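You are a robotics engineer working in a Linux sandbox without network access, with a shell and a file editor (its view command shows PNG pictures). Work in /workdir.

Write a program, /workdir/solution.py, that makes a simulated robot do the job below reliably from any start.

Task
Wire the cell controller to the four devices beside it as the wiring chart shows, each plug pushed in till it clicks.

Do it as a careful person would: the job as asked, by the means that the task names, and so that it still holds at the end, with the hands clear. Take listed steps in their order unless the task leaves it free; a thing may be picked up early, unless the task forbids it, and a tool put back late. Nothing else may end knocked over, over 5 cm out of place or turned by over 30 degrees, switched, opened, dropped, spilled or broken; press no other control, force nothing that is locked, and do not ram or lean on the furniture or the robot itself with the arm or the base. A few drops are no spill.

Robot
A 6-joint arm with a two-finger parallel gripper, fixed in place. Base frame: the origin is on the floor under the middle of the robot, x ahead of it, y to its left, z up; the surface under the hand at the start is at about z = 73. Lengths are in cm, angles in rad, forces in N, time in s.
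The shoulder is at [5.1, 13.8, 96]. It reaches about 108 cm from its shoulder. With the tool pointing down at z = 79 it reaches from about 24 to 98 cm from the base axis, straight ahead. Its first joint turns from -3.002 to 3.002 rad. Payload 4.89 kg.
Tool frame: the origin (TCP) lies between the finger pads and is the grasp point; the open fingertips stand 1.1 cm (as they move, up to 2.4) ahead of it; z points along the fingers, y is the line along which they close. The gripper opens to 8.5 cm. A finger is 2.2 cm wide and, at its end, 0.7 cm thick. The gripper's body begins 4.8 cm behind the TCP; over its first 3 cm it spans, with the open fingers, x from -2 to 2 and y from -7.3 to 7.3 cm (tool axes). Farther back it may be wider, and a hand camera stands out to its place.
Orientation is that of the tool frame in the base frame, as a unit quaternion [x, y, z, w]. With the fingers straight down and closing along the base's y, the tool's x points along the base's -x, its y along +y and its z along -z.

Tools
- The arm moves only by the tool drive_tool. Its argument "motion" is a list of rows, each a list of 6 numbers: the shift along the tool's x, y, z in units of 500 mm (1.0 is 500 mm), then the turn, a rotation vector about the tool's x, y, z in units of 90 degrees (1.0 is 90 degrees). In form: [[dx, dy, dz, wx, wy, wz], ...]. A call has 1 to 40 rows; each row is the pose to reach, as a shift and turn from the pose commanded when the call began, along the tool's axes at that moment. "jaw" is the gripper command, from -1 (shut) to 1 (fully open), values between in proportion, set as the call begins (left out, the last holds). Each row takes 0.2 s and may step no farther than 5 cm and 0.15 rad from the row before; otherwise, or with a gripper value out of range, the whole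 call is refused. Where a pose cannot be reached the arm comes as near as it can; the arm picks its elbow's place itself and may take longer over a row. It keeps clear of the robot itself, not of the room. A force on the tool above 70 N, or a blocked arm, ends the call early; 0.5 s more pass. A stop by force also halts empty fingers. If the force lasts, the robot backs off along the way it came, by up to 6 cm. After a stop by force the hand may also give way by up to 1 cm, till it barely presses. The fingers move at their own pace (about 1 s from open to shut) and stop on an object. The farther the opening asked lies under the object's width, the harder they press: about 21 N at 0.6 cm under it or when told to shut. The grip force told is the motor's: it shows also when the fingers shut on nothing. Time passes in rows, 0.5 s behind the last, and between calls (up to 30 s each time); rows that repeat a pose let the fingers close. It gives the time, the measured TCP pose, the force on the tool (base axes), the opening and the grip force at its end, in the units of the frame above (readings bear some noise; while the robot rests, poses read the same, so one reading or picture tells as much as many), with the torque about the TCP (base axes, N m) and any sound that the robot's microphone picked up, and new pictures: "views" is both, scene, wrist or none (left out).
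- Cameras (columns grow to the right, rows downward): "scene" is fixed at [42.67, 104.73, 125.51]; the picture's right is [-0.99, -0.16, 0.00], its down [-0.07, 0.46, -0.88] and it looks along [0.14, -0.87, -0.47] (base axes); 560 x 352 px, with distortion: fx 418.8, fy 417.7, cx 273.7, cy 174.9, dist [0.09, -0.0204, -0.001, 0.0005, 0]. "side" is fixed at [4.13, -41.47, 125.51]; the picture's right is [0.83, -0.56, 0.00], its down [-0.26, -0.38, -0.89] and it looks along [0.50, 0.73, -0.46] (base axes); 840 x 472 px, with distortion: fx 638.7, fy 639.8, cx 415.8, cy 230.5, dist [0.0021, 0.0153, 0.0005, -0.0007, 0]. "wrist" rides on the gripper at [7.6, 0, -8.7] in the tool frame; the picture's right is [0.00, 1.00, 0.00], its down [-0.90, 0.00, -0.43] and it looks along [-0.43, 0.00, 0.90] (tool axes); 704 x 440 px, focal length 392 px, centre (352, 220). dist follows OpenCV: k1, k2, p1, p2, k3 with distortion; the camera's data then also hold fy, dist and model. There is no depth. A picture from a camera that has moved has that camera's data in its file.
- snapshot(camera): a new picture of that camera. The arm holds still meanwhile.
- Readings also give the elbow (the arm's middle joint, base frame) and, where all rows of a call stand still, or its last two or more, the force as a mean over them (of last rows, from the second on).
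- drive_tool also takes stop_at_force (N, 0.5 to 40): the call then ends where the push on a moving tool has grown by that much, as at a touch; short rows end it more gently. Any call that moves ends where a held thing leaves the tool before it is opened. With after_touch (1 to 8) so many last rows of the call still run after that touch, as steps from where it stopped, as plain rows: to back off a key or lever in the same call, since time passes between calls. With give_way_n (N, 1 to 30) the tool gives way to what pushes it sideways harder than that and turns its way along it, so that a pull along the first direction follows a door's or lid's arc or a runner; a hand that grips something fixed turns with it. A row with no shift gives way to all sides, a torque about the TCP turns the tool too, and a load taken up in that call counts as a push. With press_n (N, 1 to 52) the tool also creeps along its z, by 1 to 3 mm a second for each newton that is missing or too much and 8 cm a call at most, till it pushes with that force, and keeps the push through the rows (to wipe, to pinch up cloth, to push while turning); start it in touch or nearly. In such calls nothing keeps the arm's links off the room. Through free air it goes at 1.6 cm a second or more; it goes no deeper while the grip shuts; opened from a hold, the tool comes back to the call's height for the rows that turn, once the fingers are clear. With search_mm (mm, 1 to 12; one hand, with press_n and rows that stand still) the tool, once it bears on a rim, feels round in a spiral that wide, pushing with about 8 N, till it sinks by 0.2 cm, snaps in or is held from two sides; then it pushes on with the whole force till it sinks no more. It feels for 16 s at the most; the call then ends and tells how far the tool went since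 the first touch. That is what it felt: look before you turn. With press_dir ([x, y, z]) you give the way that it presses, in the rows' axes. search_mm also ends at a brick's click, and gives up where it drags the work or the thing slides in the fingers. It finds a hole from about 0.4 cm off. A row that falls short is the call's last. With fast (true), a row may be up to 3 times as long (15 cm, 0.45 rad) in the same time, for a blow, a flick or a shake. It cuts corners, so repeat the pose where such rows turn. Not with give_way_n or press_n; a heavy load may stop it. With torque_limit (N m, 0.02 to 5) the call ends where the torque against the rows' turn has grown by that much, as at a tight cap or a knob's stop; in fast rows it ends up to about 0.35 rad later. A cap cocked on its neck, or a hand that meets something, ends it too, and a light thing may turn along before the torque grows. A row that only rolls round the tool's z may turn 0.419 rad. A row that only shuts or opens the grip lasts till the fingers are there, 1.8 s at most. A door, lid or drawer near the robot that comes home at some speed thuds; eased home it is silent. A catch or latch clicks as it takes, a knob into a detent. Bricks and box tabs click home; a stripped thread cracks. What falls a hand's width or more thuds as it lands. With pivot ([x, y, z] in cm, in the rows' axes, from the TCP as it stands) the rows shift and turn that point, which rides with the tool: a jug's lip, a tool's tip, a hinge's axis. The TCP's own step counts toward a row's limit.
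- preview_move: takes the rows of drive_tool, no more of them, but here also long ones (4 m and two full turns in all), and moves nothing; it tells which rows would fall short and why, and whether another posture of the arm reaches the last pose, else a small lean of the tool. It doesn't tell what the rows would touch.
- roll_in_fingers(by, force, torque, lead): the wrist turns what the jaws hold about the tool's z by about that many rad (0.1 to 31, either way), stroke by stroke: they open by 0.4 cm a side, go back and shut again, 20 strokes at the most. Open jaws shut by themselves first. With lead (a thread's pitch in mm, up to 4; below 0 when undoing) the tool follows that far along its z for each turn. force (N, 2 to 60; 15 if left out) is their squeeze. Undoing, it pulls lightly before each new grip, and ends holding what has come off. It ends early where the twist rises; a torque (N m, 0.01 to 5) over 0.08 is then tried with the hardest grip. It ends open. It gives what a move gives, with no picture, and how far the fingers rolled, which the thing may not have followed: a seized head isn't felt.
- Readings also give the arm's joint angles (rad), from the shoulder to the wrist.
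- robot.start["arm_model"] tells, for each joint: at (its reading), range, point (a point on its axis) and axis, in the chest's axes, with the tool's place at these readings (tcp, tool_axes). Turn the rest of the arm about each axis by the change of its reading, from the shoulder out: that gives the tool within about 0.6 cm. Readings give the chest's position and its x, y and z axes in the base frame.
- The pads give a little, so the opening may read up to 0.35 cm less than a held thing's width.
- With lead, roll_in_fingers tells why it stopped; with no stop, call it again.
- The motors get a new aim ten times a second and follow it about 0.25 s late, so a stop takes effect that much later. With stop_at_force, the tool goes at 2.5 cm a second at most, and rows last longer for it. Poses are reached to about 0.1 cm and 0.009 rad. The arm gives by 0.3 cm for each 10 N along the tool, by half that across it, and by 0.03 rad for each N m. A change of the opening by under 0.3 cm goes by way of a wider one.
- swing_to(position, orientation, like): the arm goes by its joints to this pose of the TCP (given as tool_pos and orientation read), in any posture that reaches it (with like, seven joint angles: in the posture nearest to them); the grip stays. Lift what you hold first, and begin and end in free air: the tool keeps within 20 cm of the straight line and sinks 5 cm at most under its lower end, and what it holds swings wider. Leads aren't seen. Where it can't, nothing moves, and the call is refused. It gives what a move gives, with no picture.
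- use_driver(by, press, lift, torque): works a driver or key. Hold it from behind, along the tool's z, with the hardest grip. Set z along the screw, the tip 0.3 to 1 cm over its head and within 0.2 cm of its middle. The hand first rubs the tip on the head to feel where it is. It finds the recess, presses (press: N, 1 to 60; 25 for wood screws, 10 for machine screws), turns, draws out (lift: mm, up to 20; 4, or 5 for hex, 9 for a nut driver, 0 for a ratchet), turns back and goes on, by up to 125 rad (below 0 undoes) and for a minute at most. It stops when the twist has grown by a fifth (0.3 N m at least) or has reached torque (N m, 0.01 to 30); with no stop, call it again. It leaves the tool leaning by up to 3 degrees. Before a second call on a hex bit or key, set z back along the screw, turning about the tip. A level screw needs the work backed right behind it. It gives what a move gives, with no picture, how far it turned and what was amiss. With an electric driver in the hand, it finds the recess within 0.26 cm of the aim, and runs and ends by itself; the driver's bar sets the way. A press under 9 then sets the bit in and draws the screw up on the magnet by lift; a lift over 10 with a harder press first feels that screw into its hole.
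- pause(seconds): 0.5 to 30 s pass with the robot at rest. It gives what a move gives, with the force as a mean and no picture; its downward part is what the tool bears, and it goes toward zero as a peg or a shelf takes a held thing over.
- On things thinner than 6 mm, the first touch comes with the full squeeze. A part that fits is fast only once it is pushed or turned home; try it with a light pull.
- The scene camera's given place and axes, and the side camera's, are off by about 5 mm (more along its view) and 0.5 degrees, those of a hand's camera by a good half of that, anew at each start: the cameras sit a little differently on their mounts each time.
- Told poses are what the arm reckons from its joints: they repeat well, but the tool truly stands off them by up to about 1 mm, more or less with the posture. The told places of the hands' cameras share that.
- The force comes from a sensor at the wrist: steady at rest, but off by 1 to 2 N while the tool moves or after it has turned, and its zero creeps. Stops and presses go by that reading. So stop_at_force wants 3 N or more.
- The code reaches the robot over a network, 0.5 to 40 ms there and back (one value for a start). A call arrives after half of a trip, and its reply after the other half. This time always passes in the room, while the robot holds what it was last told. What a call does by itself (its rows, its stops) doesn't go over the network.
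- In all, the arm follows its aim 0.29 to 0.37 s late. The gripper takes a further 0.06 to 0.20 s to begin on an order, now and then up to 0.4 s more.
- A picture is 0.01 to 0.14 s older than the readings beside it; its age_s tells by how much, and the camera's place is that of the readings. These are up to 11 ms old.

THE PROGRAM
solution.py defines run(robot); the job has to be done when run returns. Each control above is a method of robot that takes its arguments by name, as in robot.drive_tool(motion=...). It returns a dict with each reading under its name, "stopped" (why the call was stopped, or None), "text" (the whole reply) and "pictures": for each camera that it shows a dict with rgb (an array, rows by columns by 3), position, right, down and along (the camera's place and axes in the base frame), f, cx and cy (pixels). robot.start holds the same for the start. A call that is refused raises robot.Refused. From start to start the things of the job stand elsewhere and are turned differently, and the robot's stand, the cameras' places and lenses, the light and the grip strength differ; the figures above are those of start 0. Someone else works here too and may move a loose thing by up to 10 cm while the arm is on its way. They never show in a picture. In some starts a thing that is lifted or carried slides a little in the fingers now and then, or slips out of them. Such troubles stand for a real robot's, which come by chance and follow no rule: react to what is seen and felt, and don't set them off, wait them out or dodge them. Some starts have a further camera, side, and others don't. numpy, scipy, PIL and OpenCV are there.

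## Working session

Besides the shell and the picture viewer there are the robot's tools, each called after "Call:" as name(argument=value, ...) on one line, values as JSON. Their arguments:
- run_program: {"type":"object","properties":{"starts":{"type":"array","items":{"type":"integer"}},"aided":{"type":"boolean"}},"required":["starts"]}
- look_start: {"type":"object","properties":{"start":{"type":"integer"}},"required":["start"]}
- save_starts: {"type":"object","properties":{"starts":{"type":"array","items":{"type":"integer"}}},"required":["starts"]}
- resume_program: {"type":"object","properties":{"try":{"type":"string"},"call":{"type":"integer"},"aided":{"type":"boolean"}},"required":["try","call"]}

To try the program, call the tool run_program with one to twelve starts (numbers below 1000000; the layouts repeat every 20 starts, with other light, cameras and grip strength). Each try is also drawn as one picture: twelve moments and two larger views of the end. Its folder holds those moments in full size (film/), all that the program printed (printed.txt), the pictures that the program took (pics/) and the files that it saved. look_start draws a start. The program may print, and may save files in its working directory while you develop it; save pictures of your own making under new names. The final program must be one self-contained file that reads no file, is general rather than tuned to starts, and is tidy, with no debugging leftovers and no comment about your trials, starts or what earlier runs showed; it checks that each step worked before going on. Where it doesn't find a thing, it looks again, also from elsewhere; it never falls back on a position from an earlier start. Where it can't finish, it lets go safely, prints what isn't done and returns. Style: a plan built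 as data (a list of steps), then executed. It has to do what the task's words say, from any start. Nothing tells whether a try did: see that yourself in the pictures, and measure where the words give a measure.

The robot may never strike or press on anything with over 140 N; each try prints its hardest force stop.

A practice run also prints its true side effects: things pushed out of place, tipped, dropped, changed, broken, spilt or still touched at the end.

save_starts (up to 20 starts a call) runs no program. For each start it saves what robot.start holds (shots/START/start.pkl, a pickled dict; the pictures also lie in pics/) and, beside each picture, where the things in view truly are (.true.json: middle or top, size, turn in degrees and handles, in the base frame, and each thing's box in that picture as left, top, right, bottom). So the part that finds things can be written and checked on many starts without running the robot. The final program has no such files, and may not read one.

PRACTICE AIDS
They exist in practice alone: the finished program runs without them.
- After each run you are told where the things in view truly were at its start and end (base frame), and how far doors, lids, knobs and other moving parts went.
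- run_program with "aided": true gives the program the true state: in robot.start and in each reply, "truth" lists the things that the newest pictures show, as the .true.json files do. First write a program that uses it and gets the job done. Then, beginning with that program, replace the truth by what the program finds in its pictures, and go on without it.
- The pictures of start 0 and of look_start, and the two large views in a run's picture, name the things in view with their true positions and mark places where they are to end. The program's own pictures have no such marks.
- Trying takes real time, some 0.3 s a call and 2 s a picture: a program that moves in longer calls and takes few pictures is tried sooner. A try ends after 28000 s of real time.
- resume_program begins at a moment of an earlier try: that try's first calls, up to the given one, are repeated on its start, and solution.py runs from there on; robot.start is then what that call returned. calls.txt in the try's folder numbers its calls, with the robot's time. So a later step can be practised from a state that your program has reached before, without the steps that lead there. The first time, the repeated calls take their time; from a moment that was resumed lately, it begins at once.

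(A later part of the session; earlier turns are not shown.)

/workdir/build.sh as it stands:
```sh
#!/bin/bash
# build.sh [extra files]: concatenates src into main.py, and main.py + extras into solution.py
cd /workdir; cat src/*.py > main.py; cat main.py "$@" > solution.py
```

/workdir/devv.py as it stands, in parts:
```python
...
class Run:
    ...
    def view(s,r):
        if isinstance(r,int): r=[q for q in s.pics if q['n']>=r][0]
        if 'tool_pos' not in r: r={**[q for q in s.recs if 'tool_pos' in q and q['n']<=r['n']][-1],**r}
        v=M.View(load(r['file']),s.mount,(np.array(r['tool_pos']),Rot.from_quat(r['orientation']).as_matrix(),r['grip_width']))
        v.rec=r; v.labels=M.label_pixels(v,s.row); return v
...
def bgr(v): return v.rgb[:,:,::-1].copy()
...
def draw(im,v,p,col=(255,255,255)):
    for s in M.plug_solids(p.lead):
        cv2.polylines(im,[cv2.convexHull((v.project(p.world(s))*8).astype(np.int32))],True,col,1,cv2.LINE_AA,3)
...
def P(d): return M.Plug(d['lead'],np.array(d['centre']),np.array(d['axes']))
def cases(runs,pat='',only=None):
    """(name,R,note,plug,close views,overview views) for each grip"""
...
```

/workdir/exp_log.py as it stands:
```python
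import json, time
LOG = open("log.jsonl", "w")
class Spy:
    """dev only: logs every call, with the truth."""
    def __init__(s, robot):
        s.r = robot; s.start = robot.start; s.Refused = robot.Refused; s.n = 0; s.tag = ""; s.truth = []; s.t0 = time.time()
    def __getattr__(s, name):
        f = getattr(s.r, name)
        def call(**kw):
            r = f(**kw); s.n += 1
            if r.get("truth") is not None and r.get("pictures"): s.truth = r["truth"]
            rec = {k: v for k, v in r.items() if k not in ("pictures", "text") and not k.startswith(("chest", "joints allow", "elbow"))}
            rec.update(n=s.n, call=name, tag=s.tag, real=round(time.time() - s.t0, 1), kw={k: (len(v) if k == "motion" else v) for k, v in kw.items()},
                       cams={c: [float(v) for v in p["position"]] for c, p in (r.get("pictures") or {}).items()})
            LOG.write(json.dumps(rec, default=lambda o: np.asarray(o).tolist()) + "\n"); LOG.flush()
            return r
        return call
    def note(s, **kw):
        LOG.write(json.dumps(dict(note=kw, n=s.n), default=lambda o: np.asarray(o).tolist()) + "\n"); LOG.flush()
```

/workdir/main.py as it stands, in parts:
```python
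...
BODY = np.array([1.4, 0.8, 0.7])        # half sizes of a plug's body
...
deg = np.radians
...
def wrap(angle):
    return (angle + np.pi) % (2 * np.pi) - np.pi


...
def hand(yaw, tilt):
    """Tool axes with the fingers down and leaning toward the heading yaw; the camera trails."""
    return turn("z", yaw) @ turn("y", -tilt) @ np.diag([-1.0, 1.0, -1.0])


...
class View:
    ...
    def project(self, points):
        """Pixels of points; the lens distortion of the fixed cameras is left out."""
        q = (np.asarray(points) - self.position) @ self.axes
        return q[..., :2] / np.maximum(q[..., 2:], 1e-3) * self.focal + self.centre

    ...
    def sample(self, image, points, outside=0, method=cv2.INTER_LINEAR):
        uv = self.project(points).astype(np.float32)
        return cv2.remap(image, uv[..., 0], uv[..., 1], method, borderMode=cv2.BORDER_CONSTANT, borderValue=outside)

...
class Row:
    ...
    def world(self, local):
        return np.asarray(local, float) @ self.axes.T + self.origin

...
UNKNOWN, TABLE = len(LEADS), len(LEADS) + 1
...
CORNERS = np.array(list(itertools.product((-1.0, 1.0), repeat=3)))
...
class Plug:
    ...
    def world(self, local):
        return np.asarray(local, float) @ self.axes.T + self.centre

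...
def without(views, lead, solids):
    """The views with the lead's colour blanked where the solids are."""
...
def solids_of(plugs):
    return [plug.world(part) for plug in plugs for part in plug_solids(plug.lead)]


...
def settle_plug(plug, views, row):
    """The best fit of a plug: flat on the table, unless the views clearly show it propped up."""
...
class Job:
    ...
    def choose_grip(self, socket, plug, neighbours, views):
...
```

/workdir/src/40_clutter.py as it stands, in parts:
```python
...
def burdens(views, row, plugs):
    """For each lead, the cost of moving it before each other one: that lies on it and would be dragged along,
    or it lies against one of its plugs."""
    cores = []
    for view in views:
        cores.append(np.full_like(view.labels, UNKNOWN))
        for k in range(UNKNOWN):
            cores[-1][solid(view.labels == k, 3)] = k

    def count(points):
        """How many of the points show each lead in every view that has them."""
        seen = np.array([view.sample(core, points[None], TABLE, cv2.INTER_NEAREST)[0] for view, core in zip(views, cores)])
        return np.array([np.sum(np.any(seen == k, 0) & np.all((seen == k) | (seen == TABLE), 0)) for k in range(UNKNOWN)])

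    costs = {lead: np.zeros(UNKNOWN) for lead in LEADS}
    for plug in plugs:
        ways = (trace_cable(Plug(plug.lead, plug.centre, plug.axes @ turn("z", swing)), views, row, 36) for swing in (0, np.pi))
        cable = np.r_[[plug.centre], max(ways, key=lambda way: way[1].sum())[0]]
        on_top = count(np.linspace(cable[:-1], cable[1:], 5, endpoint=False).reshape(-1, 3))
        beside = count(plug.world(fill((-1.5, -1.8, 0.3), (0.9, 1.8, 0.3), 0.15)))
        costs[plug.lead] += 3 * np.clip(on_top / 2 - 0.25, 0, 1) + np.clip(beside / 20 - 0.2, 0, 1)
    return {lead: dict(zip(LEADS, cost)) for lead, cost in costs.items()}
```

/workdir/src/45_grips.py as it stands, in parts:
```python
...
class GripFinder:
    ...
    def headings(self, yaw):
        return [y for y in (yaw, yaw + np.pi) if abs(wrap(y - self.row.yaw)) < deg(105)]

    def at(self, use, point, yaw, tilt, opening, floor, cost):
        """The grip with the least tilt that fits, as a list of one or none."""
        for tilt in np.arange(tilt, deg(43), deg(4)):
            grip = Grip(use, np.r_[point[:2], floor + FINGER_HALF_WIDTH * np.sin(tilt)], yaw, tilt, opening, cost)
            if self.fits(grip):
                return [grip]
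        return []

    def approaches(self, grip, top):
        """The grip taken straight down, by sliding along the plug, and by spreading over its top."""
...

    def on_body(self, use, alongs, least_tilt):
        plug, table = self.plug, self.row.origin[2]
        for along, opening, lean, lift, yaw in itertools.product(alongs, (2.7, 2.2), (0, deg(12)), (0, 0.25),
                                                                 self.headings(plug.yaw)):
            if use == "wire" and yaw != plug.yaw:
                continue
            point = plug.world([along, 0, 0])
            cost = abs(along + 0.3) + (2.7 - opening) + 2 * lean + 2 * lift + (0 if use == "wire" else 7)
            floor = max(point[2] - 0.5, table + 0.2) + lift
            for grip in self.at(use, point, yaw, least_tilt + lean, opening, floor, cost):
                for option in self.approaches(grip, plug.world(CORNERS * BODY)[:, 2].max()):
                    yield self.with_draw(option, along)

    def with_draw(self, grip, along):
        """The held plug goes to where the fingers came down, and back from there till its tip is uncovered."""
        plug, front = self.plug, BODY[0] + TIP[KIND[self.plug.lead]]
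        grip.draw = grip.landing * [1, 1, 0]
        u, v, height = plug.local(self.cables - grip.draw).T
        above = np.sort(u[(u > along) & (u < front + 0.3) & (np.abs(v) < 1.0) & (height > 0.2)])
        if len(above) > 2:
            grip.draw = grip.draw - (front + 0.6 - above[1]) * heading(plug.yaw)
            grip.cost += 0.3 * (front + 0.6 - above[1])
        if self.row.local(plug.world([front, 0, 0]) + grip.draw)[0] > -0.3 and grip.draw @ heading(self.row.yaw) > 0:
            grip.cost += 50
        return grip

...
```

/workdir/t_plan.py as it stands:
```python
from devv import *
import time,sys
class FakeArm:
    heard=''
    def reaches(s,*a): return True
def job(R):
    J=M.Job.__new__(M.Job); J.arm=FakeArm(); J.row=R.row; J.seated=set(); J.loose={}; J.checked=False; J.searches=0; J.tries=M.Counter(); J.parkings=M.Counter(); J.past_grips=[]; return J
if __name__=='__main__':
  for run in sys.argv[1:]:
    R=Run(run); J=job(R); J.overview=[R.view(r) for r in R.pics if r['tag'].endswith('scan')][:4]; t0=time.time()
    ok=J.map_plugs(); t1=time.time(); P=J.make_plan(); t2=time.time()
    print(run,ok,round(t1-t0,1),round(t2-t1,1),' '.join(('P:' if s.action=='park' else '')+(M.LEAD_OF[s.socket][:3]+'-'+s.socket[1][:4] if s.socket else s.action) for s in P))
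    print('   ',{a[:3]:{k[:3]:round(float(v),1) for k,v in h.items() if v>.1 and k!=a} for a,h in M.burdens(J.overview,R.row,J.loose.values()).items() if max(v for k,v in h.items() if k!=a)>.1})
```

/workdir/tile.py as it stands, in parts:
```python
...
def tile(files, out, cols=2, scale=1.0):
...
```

```bash
cd /workdir && python - <<'E'
p='src/40_clutter.py'; s=open(p).read()
i=s.index('        """How many of the points show each lead in every'); j=s.index('    costs = {lead: np.zeros')
s=s[:i]+'''        """How many of the points show each lead, in the nearest view."""
        seen = np.array([view.sample(core, points[None], UNKNOWN, cv2.INTER_NEAREST)[0] for view, core in zip(views, cores)])
        nearest = np.argmin([np.linalg.norm(points - view.position, axis=1) for view in views], 0)
        return np.bincount(seen[nearest, np.arange(len(points))], minlength=TABLE)[:UNKNOWN]

'''+s[j:]
open(p,'w').write(s)
E
./build.sh exp_log.py exp_dev.py; python t_plan.py $(ls runs | grep -E '008|009') 2>&1 | grep -B1 -F '{'"'" | grep -v '^--'
cat > t_grip.py <<'E'
from t_plan import *
ims=[]; only=sys.argv[2].split(',') if len(sys.argv)>2 and ':' in sys.argv[2] else None
for name,R,g,p,V,ov,n in cases(sys.argv[1].split(','),'' if only else sys.argv[2],only):
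    J=job(R); J.overview=ov(); J.seated={tuple(s) for s in g['seated']}; nb=[P(q) for q in g['neighbours']]
    p=M.settle_plug(p,M.without(V,p.lead,M.solids_of([q for q in nb if q.lead==p.lead])),R.row); t0=time.time()
    try: G=J.choose_grip(tuple(g['socket']),p,nb,V)
    except M.Trouble as t: print(name,t); continue
    ims.append(show_grip(V[1],p,vars(G),f"{name} {G.use} c{G.cost:.1f} t{np.degrees(G.tilt):.0f} {'^' if G.landing[2] else ''} {time.time()-t0:.1f}s"))
tile(ims[:20],'v/a.png',5)
E
cat >> devv.py <<'E'
def show_grip(v,p,g,text,S=300):
    im=bgr(v); draw(im,v,p); A=M.hand(g['yaw'],g['tilt']); tip=np.array(g['tip']); L=np.array(g.get('landing',np.zeros(3)))
    for t,o,col in ((tip+L,0 if L[2] else g['opening'],(255,255,0)),(tip,g['opening'],(255,0,255))):
        for s in (-1,1):
            q=t+np.array([[a,s*(o/2+b),0] for a,b in ((-1.1,0),(1.1,0),(1.1,.75),(-1.1,.75))])@A.T
            cv2.polylines(im,[v.project(q).astype(np.int32)],True,col,1,cv2.LINE_AA)
    cv2.arrowedLine(im,*[tuple(v.project(x).astype(int).tolist()) for x in (tip,tip+np.array(g['draw']))],(255,0,255),1,cv2.LINE_AA)
    c=v.project(p.centre).astype(int); x0=np.clip(c[0]-120,0,464); y0=np.clip(c[1]-140,0,200); im=cv2.resize(im[y0:y0+240,x0:x0+240],(S,S))
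    for c,w in (((255,255,255),3),((0,0,0),1)): cv2.putText(im,text,(3,S-8),0,.48,c,w)
    return im
E
cat > grips.py <<'E'
from devv import *
import sys,re
# grips.py RUNS [lo hi [mincost]] : middle inspect view of each grip
lo,hi,mc=[float(a) for a in sys.argv[2:]]+[0,9999,0][len(sys.argv)-2:]; ims=[]
for run in sys.argv[1].split(','):
    R=Run(run)
    for r in R.recs:
        g=r.get('note',{}).get('grip')
        if g and lo<=r['n']<=hi and g['cost']>=mc: ims.append(show_grip(R.view(r['n']-1),P(r['note']['plug']),g,f"{run[9:]}:{r['n']} {r['note']['act'][:4]} {g['use']} c{g['cost']:.1f} {'^' if g['landing'][2] else ''}"))
tile(ims[:20],'v/a.png',5); print(len(ims))
E
python t_grip.py 009_start23,009_start35,009_start31 'pull|shift'
```

```text
008_start0 True 1.5 2.5 bla-VENT bla-5 blu-DATA blu-1 gre-2 gre-DATA red-POWE red-3 P:yel-SIGN P:yel-7 ora-POWE ora-4 pur-6 P:yel-SIGN pur-CLAM yel-SIGN yel-7 check
    {'ora': {'bla': 2.2}}
008_start1 True 1.5 2.6 bla-VENT bla-5 P:blu-DATA red-POWE red-3 blu-DATA blu-1 gre-2 gre-DATA ora-4 ora-POWE yel-SIGN yel-7 pur-6 pur-CLAM check
    {'blu': {'red': 3.0}, 'yel': {'ora': 1.0, 'bla': 1.0}}
008_start15 True 1.7 2.3 yel-SIGN yel-7 bla-VENT bla-5 red-POWE red-3 ora-4 ora-POWE pur-6 pur-CLAM gre-2 gre-DATA blu-DATA blu-1 check
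    {'blu': {'gre': 3.0}, 'ora': {'bla': 4.0, 'yel': 1.0}, 'bla': {'yel': 3.0}}
008_start19 True 1.3 2.3 pur-6 pur-CLAM bla-VENT bla-5 blu-DATA blu-1 red-POWE red-3 ora-4 ora-POWE gre-2 gre-DATA yel-SIGN yel-7 check
    {'yel': {'pur': 1.0}}
008_start4 True 1.5 2.5 ora-POWE ora-4 pur-6 pur-CLAM yel-SIGN yel-7 bla-VENT bla-5 blu-DATA blu-1 red-POWE red-3 gre-2 gre-DATA check
    {'gre': {'blu': 1.0, 'red': 1.0}}
009_start28 True 1.2 2.3 blu-DATA blu-1 red-POWE red-3 bla-VENT bla-5 gre-2 gre-DATA ora-4 ora-POWE yel-SIGN yel-7 pur-6 pur-CLAM check
    {'bla': {'red': 3.0}}
009_start30 True 1.5 2.3 yel-SIGN yel-7 P:bla-VENT ora-4 ora-POWE pur-6 pur-CLAM bla-VENT bla-5 red-3 red-POWE gre-2 gre-DATA blu-DATA blu-1 check
    {'blu': {'red': 2.0, 'bla': 1.5}, 'bla': {'ora': 3.0}}
009_start31 True 1.7 2.7 bla-VENT bla-5 gre-2 gre-DATA blu-DATA P:red-3 blu-1 red-POWE red-3 ora-4 ora-POWE pur-6 pur-CLAM yel-SIGN yel-7 check
    {'red': {'blu': 3.0}, 'yel': {'ora': 1.9, 'bla': 0.2}}
009_start35 True 1.4 2.4 yel-SIGN yel-7 bla-VENT bla-5 red-POWE red-3 ora-4 ora-POWE pur-6 pur-CLAM gre-2 gre-DATA blu-DATA blu-1 check
    {'blu': {'gre': 3.0}, 'ora': {'red': 2.2, 'bla': 1.0, 'yel': 1.0}, 'bla': {'yel': 3.0}}
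```

View /workdir/v/a.png

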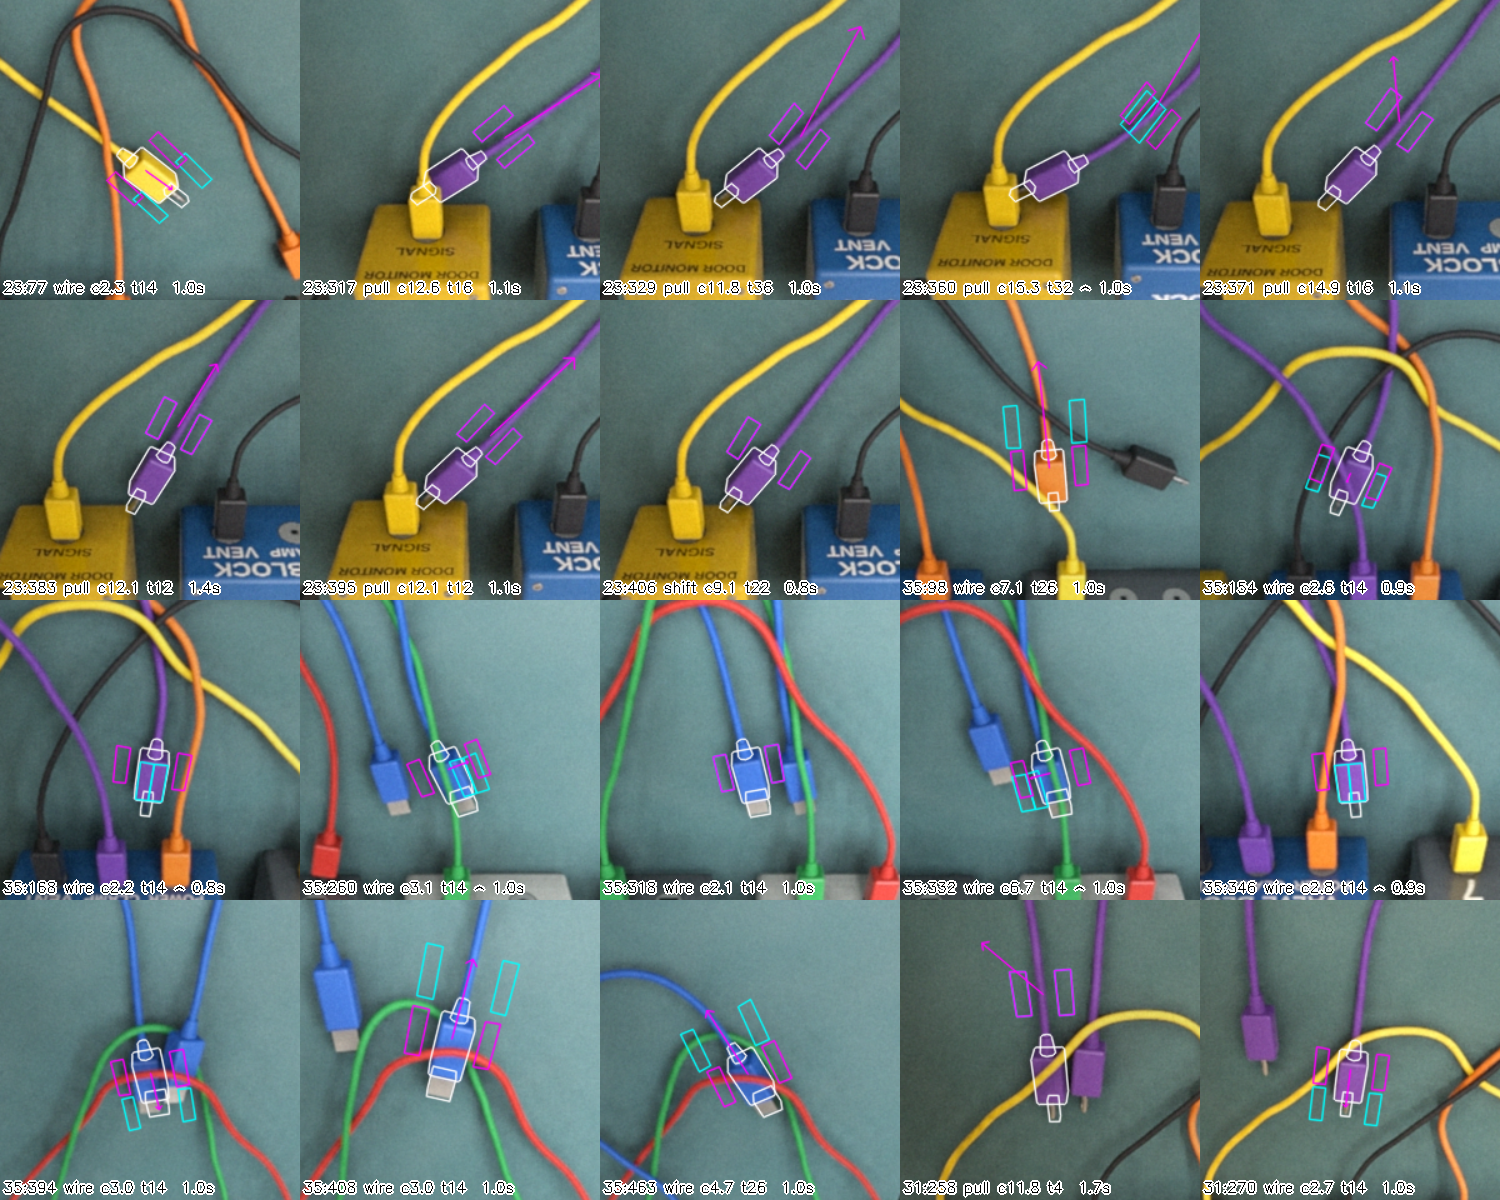

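```bash
cd /workdir && python - <<'E'
p='src/45_grips.py'; s=open(p).read()
i=s.index("    def on_body"); j=s.index("    def with_draw")
s=s[:i]+'''    def on_body(self, use, alongs, least_tilt):
        """Grips along the plug. Skewed fingers turn the plug as they shut, and pass the housings better."""
        plug, table = self.plug, self.row.origin[2]
        top = plug.world(CORNERS * BODY)[:, 2].max()
        spans = ((2.7, 0), (2.2, 0), (2.8, deg(12)), (3.2, deg(22)))
        for along, (opening, skew), lean, lift, yaw in itertools.product(alongs, spans, (0, deg(12)), (0, 0.25),
                                                                         self.headings(plug.yaw)):
            if use == "wire" and yaw != plug.yaw:
                continue
            point = plug.world([along, 0, 0])
            cost = abs(along + 0.3) + abs(2.7 - opening) + 2 * lean + 2 * lift + 8 * skew + (0 if use == "wire" else 7)
            yaw -= skew * np.sign(wrap(yaw - self.row.yaw))
            for grip in self.at(use, point, yaw, least_tilt + lean, opening, max(point[2] - 0.5, table + 0.2) + lift, cost):
                for option in self.approaches(grip, top):
                    yield self.with_draw(option, along)

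'''+s[j:]
open(p,'w').write(s)
E
./build.sh exp_log.py exp_dev.py; python t_grip.py 009_start23 'pull|shift'
```

```text
(no output)
```

View /workdir/v/a.png

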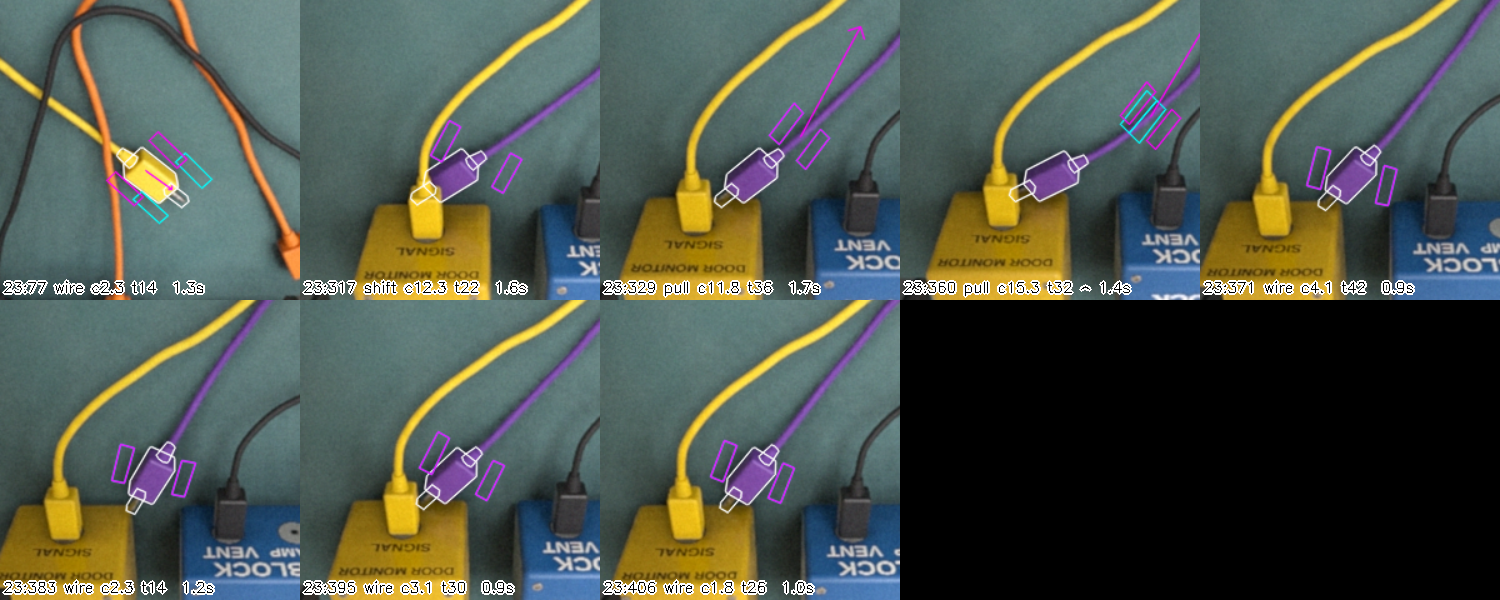

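Call:
run_program(starts=[40,41,42,43,44,46,47,48,50,55], aided=true)

```text
start 40: the program ran to its end; ended at 1130 s after 474 calls; force stops 0; side effects: none; picture: runs/010_start40/film.png
truly, at the start (base frame, cm): blue lead middle [41.9, 46.2, 73.3]; blue plug middle [52.4, 51.3, 73.7], turned -75.0 degrees; blue plug middle [53.5, 47.0, 73.7], turned -75.0 degrees; green lead middle [52.9, 55.1, 73.3]; green plug middle [63.1, 51.5, 73.7], turned -106.0 degrees; green plug middle [61.8, 47.3, 73.7], turned -106.0 degrees; red lead middle [44.5, 39.5, 73.3]; red plug middle [55.7, 42.3, 73.7], turned -87.0 degrees; red plug middle [55.9, 37.9, 73.7], turned -87.0 degrees; orange lead middle [52.2, 25.7, 73.4]; orange plug middle [63.5, 24.1, 73.7], turned -107.0 degrees; orange plug middle [62.2, 19.9, 73.7], turned -109.0 degrees; black lead middle [48.3, 32.2, 73.4]; black plug middle [60.0, 33.4, 73.7], turned -94.0 degrees; black plug middle [59.5, 29.2, 73.7], turned -94.0 degrees; purple lead middle [52.4, -7.8, 73.3]
truly, at the end (base frame, cm): blue lead middle [55.6, 51.7, 74.5]; blue plug middle [65.3, 64.0, 75.8], turned -90.0 degrees; blue plug middle [65.3, 40.7, 75.8], turned -90.0 degrees; green lead middle [55.0, 45.6, 74.3]; green plug middle [65.3, 49.8, 75.8], turned -90.0 degrees; green plug middle [65.3, 37.3, 75.8], turned -90.0 degrees; red lead middle [55.0, 44.2, 74.6]; red plug middle [65.1, 54.2, 75.8], turned -90.0 degrees; red plug middle [65.1, 33.9, 75.8], turned -90.0 degrees; orange lead middle [59.7, 20.3, 77.0]; orange plug middle [65.0, 30.4, 75.7], turned -89.0 degrees; orange plug middle [64.8, 12.0, 75.8], turned -94.0 degrees; black lead middle [53.4, 21.3, 74.4]; black plug middle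 [65.3, 27.1, 75.8], turned -90.0 degrees; black plug middle [57.7, 21.9, 74.8], turned -47.0 degrees; purple lead middle [55.2, 14.4, 75.2]
223 ! the fingers shut to 1.73 cm at the black plug
236 ! the fingers shut to 1.73 cm at the black plug
250 ! the fingers met something at the black plug
263 ! the fingers met something at the black plug
399 ! the fingers met something at the black plug
411 ! the fingers met something at the black plug
427 ! the black lead is caught
435 ! the black plug is not where it was
440 ! the black plug is not where it was
445 ! the black plug is not where it was
not done: the black lead in valve block VENT
END real 2601 calls 474 {'park': 3, 'wire': 12, 'wire-spread': 5, 'pull-spread': 1, 'wire-slide': 3}

start 41: the program ran to its end; ended at 1293 s after 541 calls; force stops 0; side effects: none; picture: runs/010_start41/film.png
truly, at the start (base frame, cm): blue lead middle [62.6, 39.1, 73.4]; blue plug middle [71.1, 47.1, 73.7], turned -57.0 degrees; blue plug middle [73.4, 43.4, 73.7], turned -58.0 degrees; green lead middle [52.3, 50.5, 73.3]; green plug middle [64.0, 50.3, 73.7], turned -102.0 degrees; green plug middle [63.1, 46.0, 73.7], turned -102.0 degrees; red lead middle [58.2, 34.6, 73.3]; red plug middle [69.3, 37.5, 73.7], turned -86.0 degrees; red plug middle [69.6, 33.1, 73.7], turned -87.0 degrees; orange lead middle [61.4, 10.8, 73.3]; orange plug middle [71.2, 16.4, 73.7], turned -67.0 degrees; orange plug middle [72.9, 12.4, 73.7], turned -67.0 degrees; black lead middle [59.4, 24.5, 73.3]; black plug middle [70.5, 27.9, 73.7], turned -84.0 degrees; black plug middle [71.0, 23.5, 73.7], turned -84.0 degrees; purple lead middle [50.9, -2.0, 73.3]
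truly, at the end (base frame, cm): blue lead middle [65.7, 46.3, 74.8]; blue plug middle [75.3, 59.0, 75.8], turned -90.0 degrees; blue plug middle [75.3, 35.7, 75.8], turned -90.0 degrees; green lead middle [64.9, 40.9, 74.5]; green plug middle [75.3, 44.8, 75.9], turned -89.0 degrees; green plug middle [75.3, 32.3, 75.8], turned -90.0 degrees; red lead middle [67.1, 39.1, 74.5]; red plug middle [75.1, 28.9, 75.9], turned -91.0 degrees; red plug middle [75.1, 49.2, 75.8], turned -89.0 degrees; orange lead middle [65.2, 15.3, 74.4]; orange plug middle [75.1, 25.5, 75.8], turned -89.0 degrees; orange plug middle [75.1, 6.8, 75.8], turned -90.0 degrees; black lead middle [65.6, 11.6, 74.6]; black plug middle [75.3, 22.1, 75.8], turned -90.0 degrees; black plug middle [75.3, -0.8, 75.8], turned -90.0 degrees; purple lead middle [67.6, 7.0, 74.1]
101 ! the red plug is not where it was
108 ! the red plug is not where it was
164 ! the fingers met something at the green plug
178 ! the fingers met something at the green plug
189 ! the fingers met something at the green plug
203 ! the fingers met something at the green plug
281 ! the fingers shut to 0.00 cm at the yellow plug
319 ! the fingers shut to 0.08 cm at the purple plug
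370 ! the purple plug is not where it was
381 ! the purple plug is not where it was
392 ! the purple plug is not where it was
423 ! the purple plug is not where it was
476 ! the purple plug is not where it was
481 ! the purple plug is not where it was
492 ! the purple plug is not where it was
503 ! the purple plug is not where it was
510 ! the purple plug is not where it was
521 ! the purple plug is not where it was
not done: the purple lead in valve block CLAMP
END real 2717 calls 541 {'wire': 11, 'wire-slide': 6, 'wire-spread': 2, 'pull': 1}

start 42: the program ran to its end; ended at 1238 s after 490 calls; force stops 0; side effects: none; picture: runs/010_start42/film.png
truly, at the start (base frame, cm): blue lead middle [49.8, 38.2, 73.3]; blue plug middle [61.5, 38.4, 73.7], turned -100.0 degrees; blue plug middle [60.7, 34.0, 73.7], turned -100.0 degrees; green lead middle [48.7, 51.0, 73.3]; green plug middle [60.0, 48.1, 73.7], turned -115.0 degrees; green plug middle [58.1, 44.1, 73.7], turned -115.0 degrees; red lead middle [55.1, 28.6, 73.3]; red plug middle [66.5, 30.4, 73.7], turned -92.0 degrees; red plug middle [66.3, 26.0, 73.7], turned -92.0 degrees; orange lead middle [52.3, 12.5, 73.4]; orange plug middle [62.3, 8.3, 73.7], turned -127.0 degrees; orange plug middle [61.3, 4.6, 73.7], turned -122.0 degrees; black lead middle [56.5, 17.3, 73.4]; black plug middle [68.3, 17.4, 73.7], turned -97.0 degrees; black plug middle [67.2, 13.2, 73.7], turned -100.0 degrees; purple lead middle [49.5, -11.1, 73.3]
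truly, at the end (base frame, cm): blue lead middle [60.5, 37.4, 74.3]; blue plug middle [70.3, 49.0, 75.8], turned -90.0 degrees; blue plug middle [70.2, 25.7, 75.8], turned -90.0 degrees; green lead middle [59.2, 28.3, 74.5]; green plug middle [70.3, 34.8, 75.8], turned -90.0 degrees; green plug middle [70.3, 22.3, 75.8], turned -90.0 degrees; red lead middle [60.0, 29.1, 74.4]; red plug middle [70.1, 39.2, 75.8], turned -89.0 degrees; red plug middle [70.1, 18.9, 75.8], turned -90.0 degrees; orange lead middle [57.3, -3.2, 74.0]; orange plug middle [66.5, -4.2, 73.9], turned -54.0 degrees; orange plug middle [60.2, -5.7, 74.9], turned -17.0 degrees; black lead middle [60.5, 0.4, 74.5]; black plug middle [70.3, 12.1, 75.8], turned -90.0 degrees; black plug middle [70.3, -10.8, 75.8], turned -90.0 degrees; purple lead middle [59.6, 0.3, 75.2]
239 ! the fingers met something at the orange plug
245 ! the orange plug is not where it was
250 ! the orange plug is not where it was
255 ! the orange plug is not where it was
284 ! the fingers met something at the orange plug
357 ! the orange plug is not where it was
362 ! the orange plug is not where it was
367 ! the orange plug is not where it was
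372 ! the orange plug is not where it was
377 ! the orange plug is not where it was
382 ! the orange plug is not where it was
393 ! the fingers met something at the orange plug
405 ! the fingers met something at the orange plug
417 ! the fingers met something at the orange plug
429 ! the fingers met something at the orange plug
438 ! the fingers met something at the orange plug
450 ! the fingers met something at the orange plug
456 ! the orange plug is not where it was
464 ! the fingers met something at the orange plug
476 ! the fingers met something at the orange plug
482 ! the orange plug is not where it was
not done: the orange lead in controller 4
not done: the orange lead in valve block POWER
END real 2767 calls 490 {'wire': 11, 'wire-slide': 4, 'park-slide': 2, 'park': 2, 'wire-spread': 6}

start 43: the program ran to its end; ended at 949 s after 406 calls; force stops 0; side effects: none; picture: runs/010_start43/film.png
truly, at the start (base frame, cm): blue lead middle [49.8, 44.5, 73.3]; blue plug middle [58.3, 52.5, 73.7], turned -57.0 degrees; blue plug middle [60.7, 48.8, 73.7], turned -57.0 degrees; green lead middle [50.0, 64.7, 73.3]; green plug middle [61.6, 63.4, 73.7], turned -107.0 degrees; green plug middle [60.3, 59.2, 73.7], turned -107.0 degrees; red lead middle [51.1, 36.6, 73.3]; red plug middle [61.4, 41.6, 73.7], turned -75.0 degrees; red plug middle [62.5, 37.4, 73.7], turned -75.0 degrees; orange lead middle [49.7, 24.1, 73.3]; orange plug middle [61.0, 23.6, 73.7], turned -101.0 degrees; orange plug middle [60.5, 20.0, 73.7], turned -100.0 degrees; black lead middle [48.5, 30.4, 73.4]; black plug middle [60.2, 32.7, 73.7], turned -84.0 degrees; black plug middle [59.6, 28.9, 73.7], turned -85.0 degrees; purple lead middle [40.9, 0.5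, 73.3]
truly, at the end (base frame, cm): blue lead middle [55.6, 52.0, 74.4]; blue plug middle [65.3, 64.0, 75.8], turned -90.0 degrees; blue plug middle [65.3, 40.7, 75.8], turned -90.0 degrees; green lead middle [54.2, 43.6, 74.5]; green plug middle [65.3, 49.8, 75.8], turned -91.0 degrees; green plug middle [65.3, 37.3, 75.8], turned -90.0 degrees; red lead middle [55.1, 44.6, 74.2]; red plug middle [65.1, 54.2, 75.8], turned -90.0 degrees; red plug middle [65.1, 33.9, 75.8], turned -91.0 degrees; orange lead middle [54.8, 21.4, 74.4]; orange plug middle [65.0, 30.5, 75.9], turned -90.0 degrees; orange plug middle [65.1, 11.8, 75.8], turned -90.0 degrees; black lead middle [55.5, 15.6, 74.8]; black plug middle [65.3, 27.1, 75.8], turned -90.0 degrees; black plug middle [65.3, 4.2, 75.8], turned -90.0 degrees; purple lead middle [54.5, 15.8, 74.4]
171 ! the fingers met something at the yellow plug
239 ! the black lead is caught
374 ! the blue plug did not click into controller 1
END real 2257 calls 406 {'wire': 11, 'wire-slide': 2, 'wire-spread': 4, 'park': 1}

start 44: the program ran to its end; ended at 794 s after 346 calls; force stops 0; side effects: none; picture: runs/010_start44/film.png
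truly, at the start (base frame, cm): blue lead middle [50.1, 52.2, 73.4]; blue plug middle [61.6, 53.4, 73.7], turned -96.0 degrees; blue plug middle [61.2, 49.0, 73.7], turned -96.0 degrees; green lead middle [42.7, 46.9, 73.2]; green plug middle [53.9, 50.2, 73.7], turned -84.0 degrees; green plug middle [54.3, 45.8, 73.7], turned -84.0 degrees; red lead middle [51.2, 42.7, 73.3]; red plug middle [62.8, 45.0, 73.7], turned -99.0 degrees; red plug middle [62.1, 40.7, 73.7], turned -99.0 degrees; orange lead middle [54.3, 19.0, 73.3]; orange plug middle [64.4, 23.9, 73.7], turned -74.0 degrees; orange plug middle [66.0, 19.7, 73.7], turned -76.0 degrees; black lead middle [53.7, 26.6, 73.3]; black plug middle [63.3, 33.2, 73.7], turned -67.0 degrees; black plug middle [65.1, 29.1, 73.7], turned -67.0 degrees; purple lead middle [50.5, -4.3, 73.3]
truly, at the end (base frame, cm): blue lead middle [60.4, 52.4, 74.4]; blue plug middle [70.3, 64.0, 75.8], turned -90.0 degrees; blue plug middle [70.3, 40.7, 75.8], turned -90.0 degrees; green lead middle [59.2, 43.8, 74.5]; green plug middle [70.3, 49.8, 75.8], turned -90.0 degrees; green plug middle [70.3, 37.3, 75.8], turned -90.0 degrees; red lead middle [60.1, 43.3, 74.3]; red plug middle [70.1, 54.2, 75.8], turned -89.0 degrees; red plug middle [70.1, 33.9, 75.8], turned -91.0 degrees; orange lead middle [60.6, 20.1, 74.4]; orange plug middle [70.1, 30.5, 75.7], turned -91.0 degrees; orange plug middle [70.1, 11.8, 75.8], turned -90.0 degrees; black lead middle [60.5, 16.0, 74.6]; black plug middle [70.3, 27.1, 75.8], turned -90.0 degrees; black plug middle [70.3, 4.2, 75.8], turned -90.0 degrees; purple lead middle [59.5, 15.7, 74.3]
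287 ! the fingers shut to 0.03 cm at the green plug
END real 1977 calls 346 {'wire': 7, 'wire-spread': 4, 'wire-slide': 4, 'pull': 1}

start 46: the program ran to its end; ended at 821 s after 343 calls; force stops 0; side effects: none; picture: runs/010_start46/film.png
truly, at the start (base frame, cm): blue lead middle [40.1, 50.9, 73.3]; blue plug middle [51.6, 50.6, 73.7], turned -101.0 degrees; blue plug middle [51.1, 46.4, 73.7], turned -103.0 degrees; green lead middle [48.3, 56.9, 73.3]; green plug middle [58.0, 63.3, 73.7], turned -67.0 degrees; green plug middle [59.7, 59.3, 73.7], turned -68.0 degrees; red lead middle [47.9, 40.0, 73.3]; red plug middle [59.4, 40.9, 73.7], turned -97.0 degrees; red plug middle [58.9, 36.5, 73.7], turned -97.0 degrees; orange lead middle [52.2, 18.6, 73.3]; orange plug middle [61.3, 22.7, 73.7], turned -54.0 degrees; orange plug middle [63.9, 19.2, 73.7], turned -54.0 degrees; black lead middle [48.3, 28.9, 73.3]; black plug middle [59.6, 31.8, 73.7], turned -87.0 degrees; black plug middle [59.8, 27.4, 73.7], turned -87.0 degrees; purple lead middle [46.7, -3.5, 73.3]
truly, at the end (base frame, cm): blue lead middle [55.6, 52.8, 74.4]; blue plug middle [65.3, 64.0, 75.8], turned -90.0 degrees; blue plug middle [65.3, 40.7, 75.8], turned -91.0 degrees; green lead middle [54.2, 43.6, 74.4]; green plug middle [65.3, 49.8, 75.8], turned -90.0 degrees; green plug middle [65.3, 37.3, 75.8], turned -90.0 degrees; red lead middle [55.1, 44.0, 74.4]; red plug middle [65.1, 54.2, 75.8], turned -90.0 degrees; red plug middle [65.1, 33.9, 75.8], turned -89.0 degrees; orange lead middle [55.1, 22.6, 74.3]; orange plug middle [65.1, 30.5, 75.8], turned -90.0 degrees; orange plug middle [65.1, 11.8, 75.8], turned -90.0 degrees; black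 lead middle [55.6, 15.5, 74.4]; black plug middle [65.3, 27.1, 75.8], turned -89.0 degrees; black plug middle [65.3, 4.2, 75.8], turned -90.0 degrees; purple lead middle [54.4, 16.1, 74.9]
314 ! the green lead is caught
END real 1846 calls 343 {'wire': 13, 'wire-spread': 1, 'pull': 1, 'wire-slide': 1}

start 47: the program ran to its end; ended at 963 s after 393 calls; force stops 0; side effects: none; picture: runs/010_start47/film.png
truly, at the start (base frame, cm): blue lead middle [62.2, 40.6, 73.3]; blue plug middle [73.9, 40.6, 73.7], turned -101.0 degrees; blue plug middle [73.1, 36.3, 73.7], turned -101.0 degrees; green lead middle [56.3, 47.9, 73.3]; green plug middle [65.4, 55.1, 73.7], turned -61.0 degrees; green plug middle [67.5, 51.2, 73.7], turned -63.0 degrees; red lead middle [56.4, 32.7, 73.3]; red plug middle [67.7, 31.0, 73.7], turned -110.0 degrees; red plug middle [66.2, 26.8, 73.7], turned -110.0 degrees; orange lead middle [53.5, 7.4, 73.3]; orange plug middle [63.2, 13.6, 73.7], turned -69.0 degrees; orange plug middle [64.8, 9.5, 73.7], turned -69.0 degrees; black lead middle [62.3, 19.1, 73.3]; black plug middle [73.7, 21.6, 73.7], turned -89.0 degrees; black plug middle [73.8, 17.2, 73.7], turned -89.0 degrees; purple lead middle [53.7, -10.2, 73.3]
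truly, at the end (base frame, cm): blue lead middle [66.1, 41.4, 74.5]; blue plug middle [75.3, 53.9, 75.8], turned -88.0 degrees; blue plug middle [75.3, 30.7, 75.8], turned -90.0 degrees; green lead middle [64.2, 33.3, 74.4]; green plug middle [75.3, 39.8, 75.8], turned -90.0 degrees; green plug middle [75.3, 27.3, 75.8], turned -90.0 degrees; red lead middle [65.6, 36.1, 74.4]; red plug middle [75.1, 44.2, 75.8], turned -90.0 degrees; red plug middle [75.1, 23.9, 75.8], turned -90.0 degrees; orange lead middle [64.8, 11.1, 74.3]; orange plug middle [75.1, 20.5, 75.8], turned -90.0 degrees; orange plug middle [75.1, 1.8, 75.8], turned -90.0 degrees; black lead middle [65.5, 5.8, 74.5]; black plug middle [75.3, 17.1, 75.8], turned -90.0 degrees; black plug middle [75.3, -5.8, 75.8], turned -90.0 degrees; purple lead middle [64.5, 5.8, 74.6]
317 ! the purple lead is caught
350 ! the purple plug did not click into valve block CLAMP
END real 2283 calls 393 {'wire': 14, 'pull': 1, 'wire-slide': 2}

start 48: the program ran to its end; ended at 1029 s after 435 calls; force stops 0; side effects: none; picture: runs/010_start48/film.png
truly, at the start (base frame, cm): blue lead middle [41.5, 34.7, 73.3]; blue plug middle [52.9, 37.3, 73.7], turned -88.0 degrees; blue plug middle [53.1, 32.9, 73.7], turned -88.0 degrees; green lead middle [48.1, 45.0, 73.3]; green plug middle [59.7, 45.2, 73.7], turned -100.0 degrees; green plug middle [59.0, 40.9, 73.7], turned -100.0 degrees; red lead middle [45.4, 24.4, 73.6]; red plug middle [56.5, 27.9, 73.7], turned -83.0 degrees; red plug middle [56.7, 22.7, 73.7], turned -87.0 degrees; orange lead middle [48.2, 4.8, 73.3]; orange plug middle [59.6, 6.2, 73.7], turned -94.0 degrees; orange plug middle [59.3, 1.8, 73.7], turned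 -94.0 degrees; black lead middle [48.3, 21.7, 73.4]; black plug middle [59.3, 18.0, 73.7], turned -120.0 degrees; black plug middle [57.2, 14.1, 73.7], turned -117.0 degrees; purple lead middle [42.6, -11.6, 73.3]
truly, at the end (base frame, cm): blue lead middle [55.7, 36.2, 74.9]; blue plug middle [65.3, 49.0, 75.8], turned -89.0 degrees; blue plug middle [65.3, 25.8, 75.8], turned -92.0 degrees; green lead middle [54.6, 29.9, 74.6]; green plug middle [65.3, 34.8, 75.8], turned -90.0 degrees; green plug middle [65.3, 22.4, 75.8], turned -92.0 degrees; red lead middle [56.7, 26.1, 74.9]; red plug middle [65.0, 39.1, 75.8], turned -87.0 degrees; red plug middle [65.1, 18.9, 75.8], turned -89.0 degrees; orange lead middle [54.9, 6.3, 74.2]; orange plug middle [65.1, 15.5, 75.8], turned -90.0 degrees; orange plug middle [65.1, -3.2, 75.8], turned -90.0 degrees; black lead middle [57.0, 6.4, 74.9]; black plug middle [54.6, 26.9, 73.8], turned 2.0 degrees; black plug middle [65.2, -10.7, 75.8], turned -92.0 degrees; purple lead middle [54.5, 1.0, 74.4]
261 ! the black lead is caught
277 ! the black lead is caught
293 ! the black lead is caught
309 ! the black lead is caught
364 ! the fingers shut to 0.36 cm at the black plug
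375 ! the fingers shut to 1.72 cm at the black plug
385 ! the fingers met something at the black plug
400 ! the black lead is caught
413 ! the fingers met something at the black plug
426 ! the black lead is caught
not done: the black lead in controller 5
END real 2810 calls 435 {'wire': 10, 'wire-slide': 11, 'shift-slide': 1, 'wire-spread': 1}

start 50: the program ran to its end; ended at 800 s after 344 calls; force stops 0; side effects: none; picture: runs/010_start50/film.png
truly, at the start (base frame, cm): blue lead middle [48.9, 49.5, 73.4]; blue plug middle [61.6, 50.6, 73.7], turned -96.0 degrees; blue plug middle [58.8, 45.0, 73.7], turned -92.0 degrees; green lead middle [49.7, 58.8, 73.3]; green plug middle [60.9, 62.0, 73.7], turned -85.0 degrees; green plug middle [61.2, 57.6, 73.7], turned -85.0 degrees; red lead middle [57.3, 45.8, 73.3]; red plug middle [67.8, 49.3, 73.7], turned -88.0 degrees; red plug middle [69.2, 44.9, 73.7], turned -86.0 degrees; orange lead middle [52.5, 26.5, 73.4]; orange plug middle [64.1, 23.2, 73.7], turned -113.0 degrees; orange plug middle [61.4, 20.8, 73.7], turned -102.0 degrees; black lead middle [54.7, 29.5, 73.4]; black plug middle [66.0, 33.2, 73.7], turned -82.0 degrees; black plug middle [66.1, 28.9, 73.7], turned -83.0 degrees; purple lead middle [50.7, 4.6, 73.3]
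truly, at the end (base frame, cm): blue lead middle [61.0, 50.7, 74.5]; blue plug middle [70.3, 64.0, 75.8], turned -90.0 degrees; blue plug middle [70.3, 40.7, 75.8], turned -90.0 degrees; green lead middle [59.6, 44.9, 74.5]; green plug middle [70.3, 49.8, 75.8], turned -90.0 degrees; green plug middle [70.3, 37.3, 75.8], turned -90.0 degrees; red lead middle [60.5, 45.0, 74.4]; red plug middle [70.1, 54.2, 75.8], turned -90.0 degrees; red plug middle [70.1, 33.9, 75.8], turned -91.0 degrees; orange lead middle [59.8, 21.4, 74.4]; orange plug middle [70.1, 30.5, 75.8], turned -90.0 degrees; orange plug middle [70.1, 11.8, 75.8], turned -90.0 degrees; black lead middle [62.3, 15.6, 75.3]; black plug middle [70.3, 4.2, 75.8], turned -90.0 degrees; black plug middle [70.3, 27.1, 75.8], turned -90.0 degrees; purple lead middle [60.8, 12.5, 75.0]
END real 1981 calls 344 {'wire': 11, 'park': 1, 'pull': 1, 'wire-spread': 2, 'wire-slide': 1}

start 55: the program ran to its end; ended at 989 s after 426 calls; force stops 1, the hardest at 280 N; side effects: none; picture: runs/010_start55/film.png
truly, at the start (base frame, cm): blue lead middle [42.6, 46.1, 73.4]; blue plug middle [55.3, 47.4, 73.7], turned -87.0 degrees; blue plug middle [52.5, 43.4, 73.7], turned -85.0 degrees; green lead middle [42.4, 50.9, 73.4]; green plug middle [50.5, 59.3, 73.7], turned -55.0 degrees; green plug middle [53.1, 55.7, 73.7], turned -55.0 degrees; red lead middle [47.9, 38.0, 73.3]; red plug middle [59.3, 36.5, 73.7], turned -109.0 degrees; red plug middle [57.9, 32.3, 73.7], turned -109.0 degrees; orange lead middle [39.3, 20.8, 73.4]; orange plug middle [50.7, 18.8, 73.7], turned -111.0 degrees; orange plug middle [49.0, 14.5, 73.7], turned -111.0 degrees; black lead middle [46.0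, 21.6, 73.9]; black plug middle [56.7, 25.9, 73.7], turned -78.0 degrees; black plug middle [57.6, 21.6, 73.7], turned -78.0 degrees; purple lead middle [34.6, -2.9, 73.3]
truly, at the end (base frame, cm): blue lead middle [51.4, 46.0, 74.5]; blue plug middle [60.3, 59.0, 75.8], turned -89.0 degrees; blue plug middle [60.3, 35.7, 75.8], turned -90.0 degrees; green lead middle [50.8, 42.4, 75.1]; green plug middle [60.3, 44.8, 75.8], turned -90.0 degrees; green plug middle [60.3, 32.3, 75.8], turned -90.0 degrees; red lead middle [50.3, 40.1, 74.4]; red plug middle [60.1, 49.2, 75.7], turned -91.0 degrees; red plug middle [60.1, 28.9, 75.8], turned -91.0 degrees; orange lead middle [49.8, 16.2, 74.4]; orange plug middle [60.1, 25.5, 75.8], turned -90.0 degrees; orange plug middle [60.1, 6.8, 75.8], turned -90.0 degrees; black lead middle [55.5, 15.2, 75.5]; black plug middle [60.3, 22.1, 75.8], turned -91.0 degrees; black plug middle [60.3, -0.7, 75.8], turned -92.0 degrees; purple lead middle [49.5, 10.8, 74.6]
81 ! the orange lead is caught
191 ! the orange lead is caught
211 ! the orange lead is caught
231 ! the orange lead is caught
END real 2450 calls 426 {'wire': 10, 'park': 1, 'wire-slide': 5, 'wire-spread': 3}
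```

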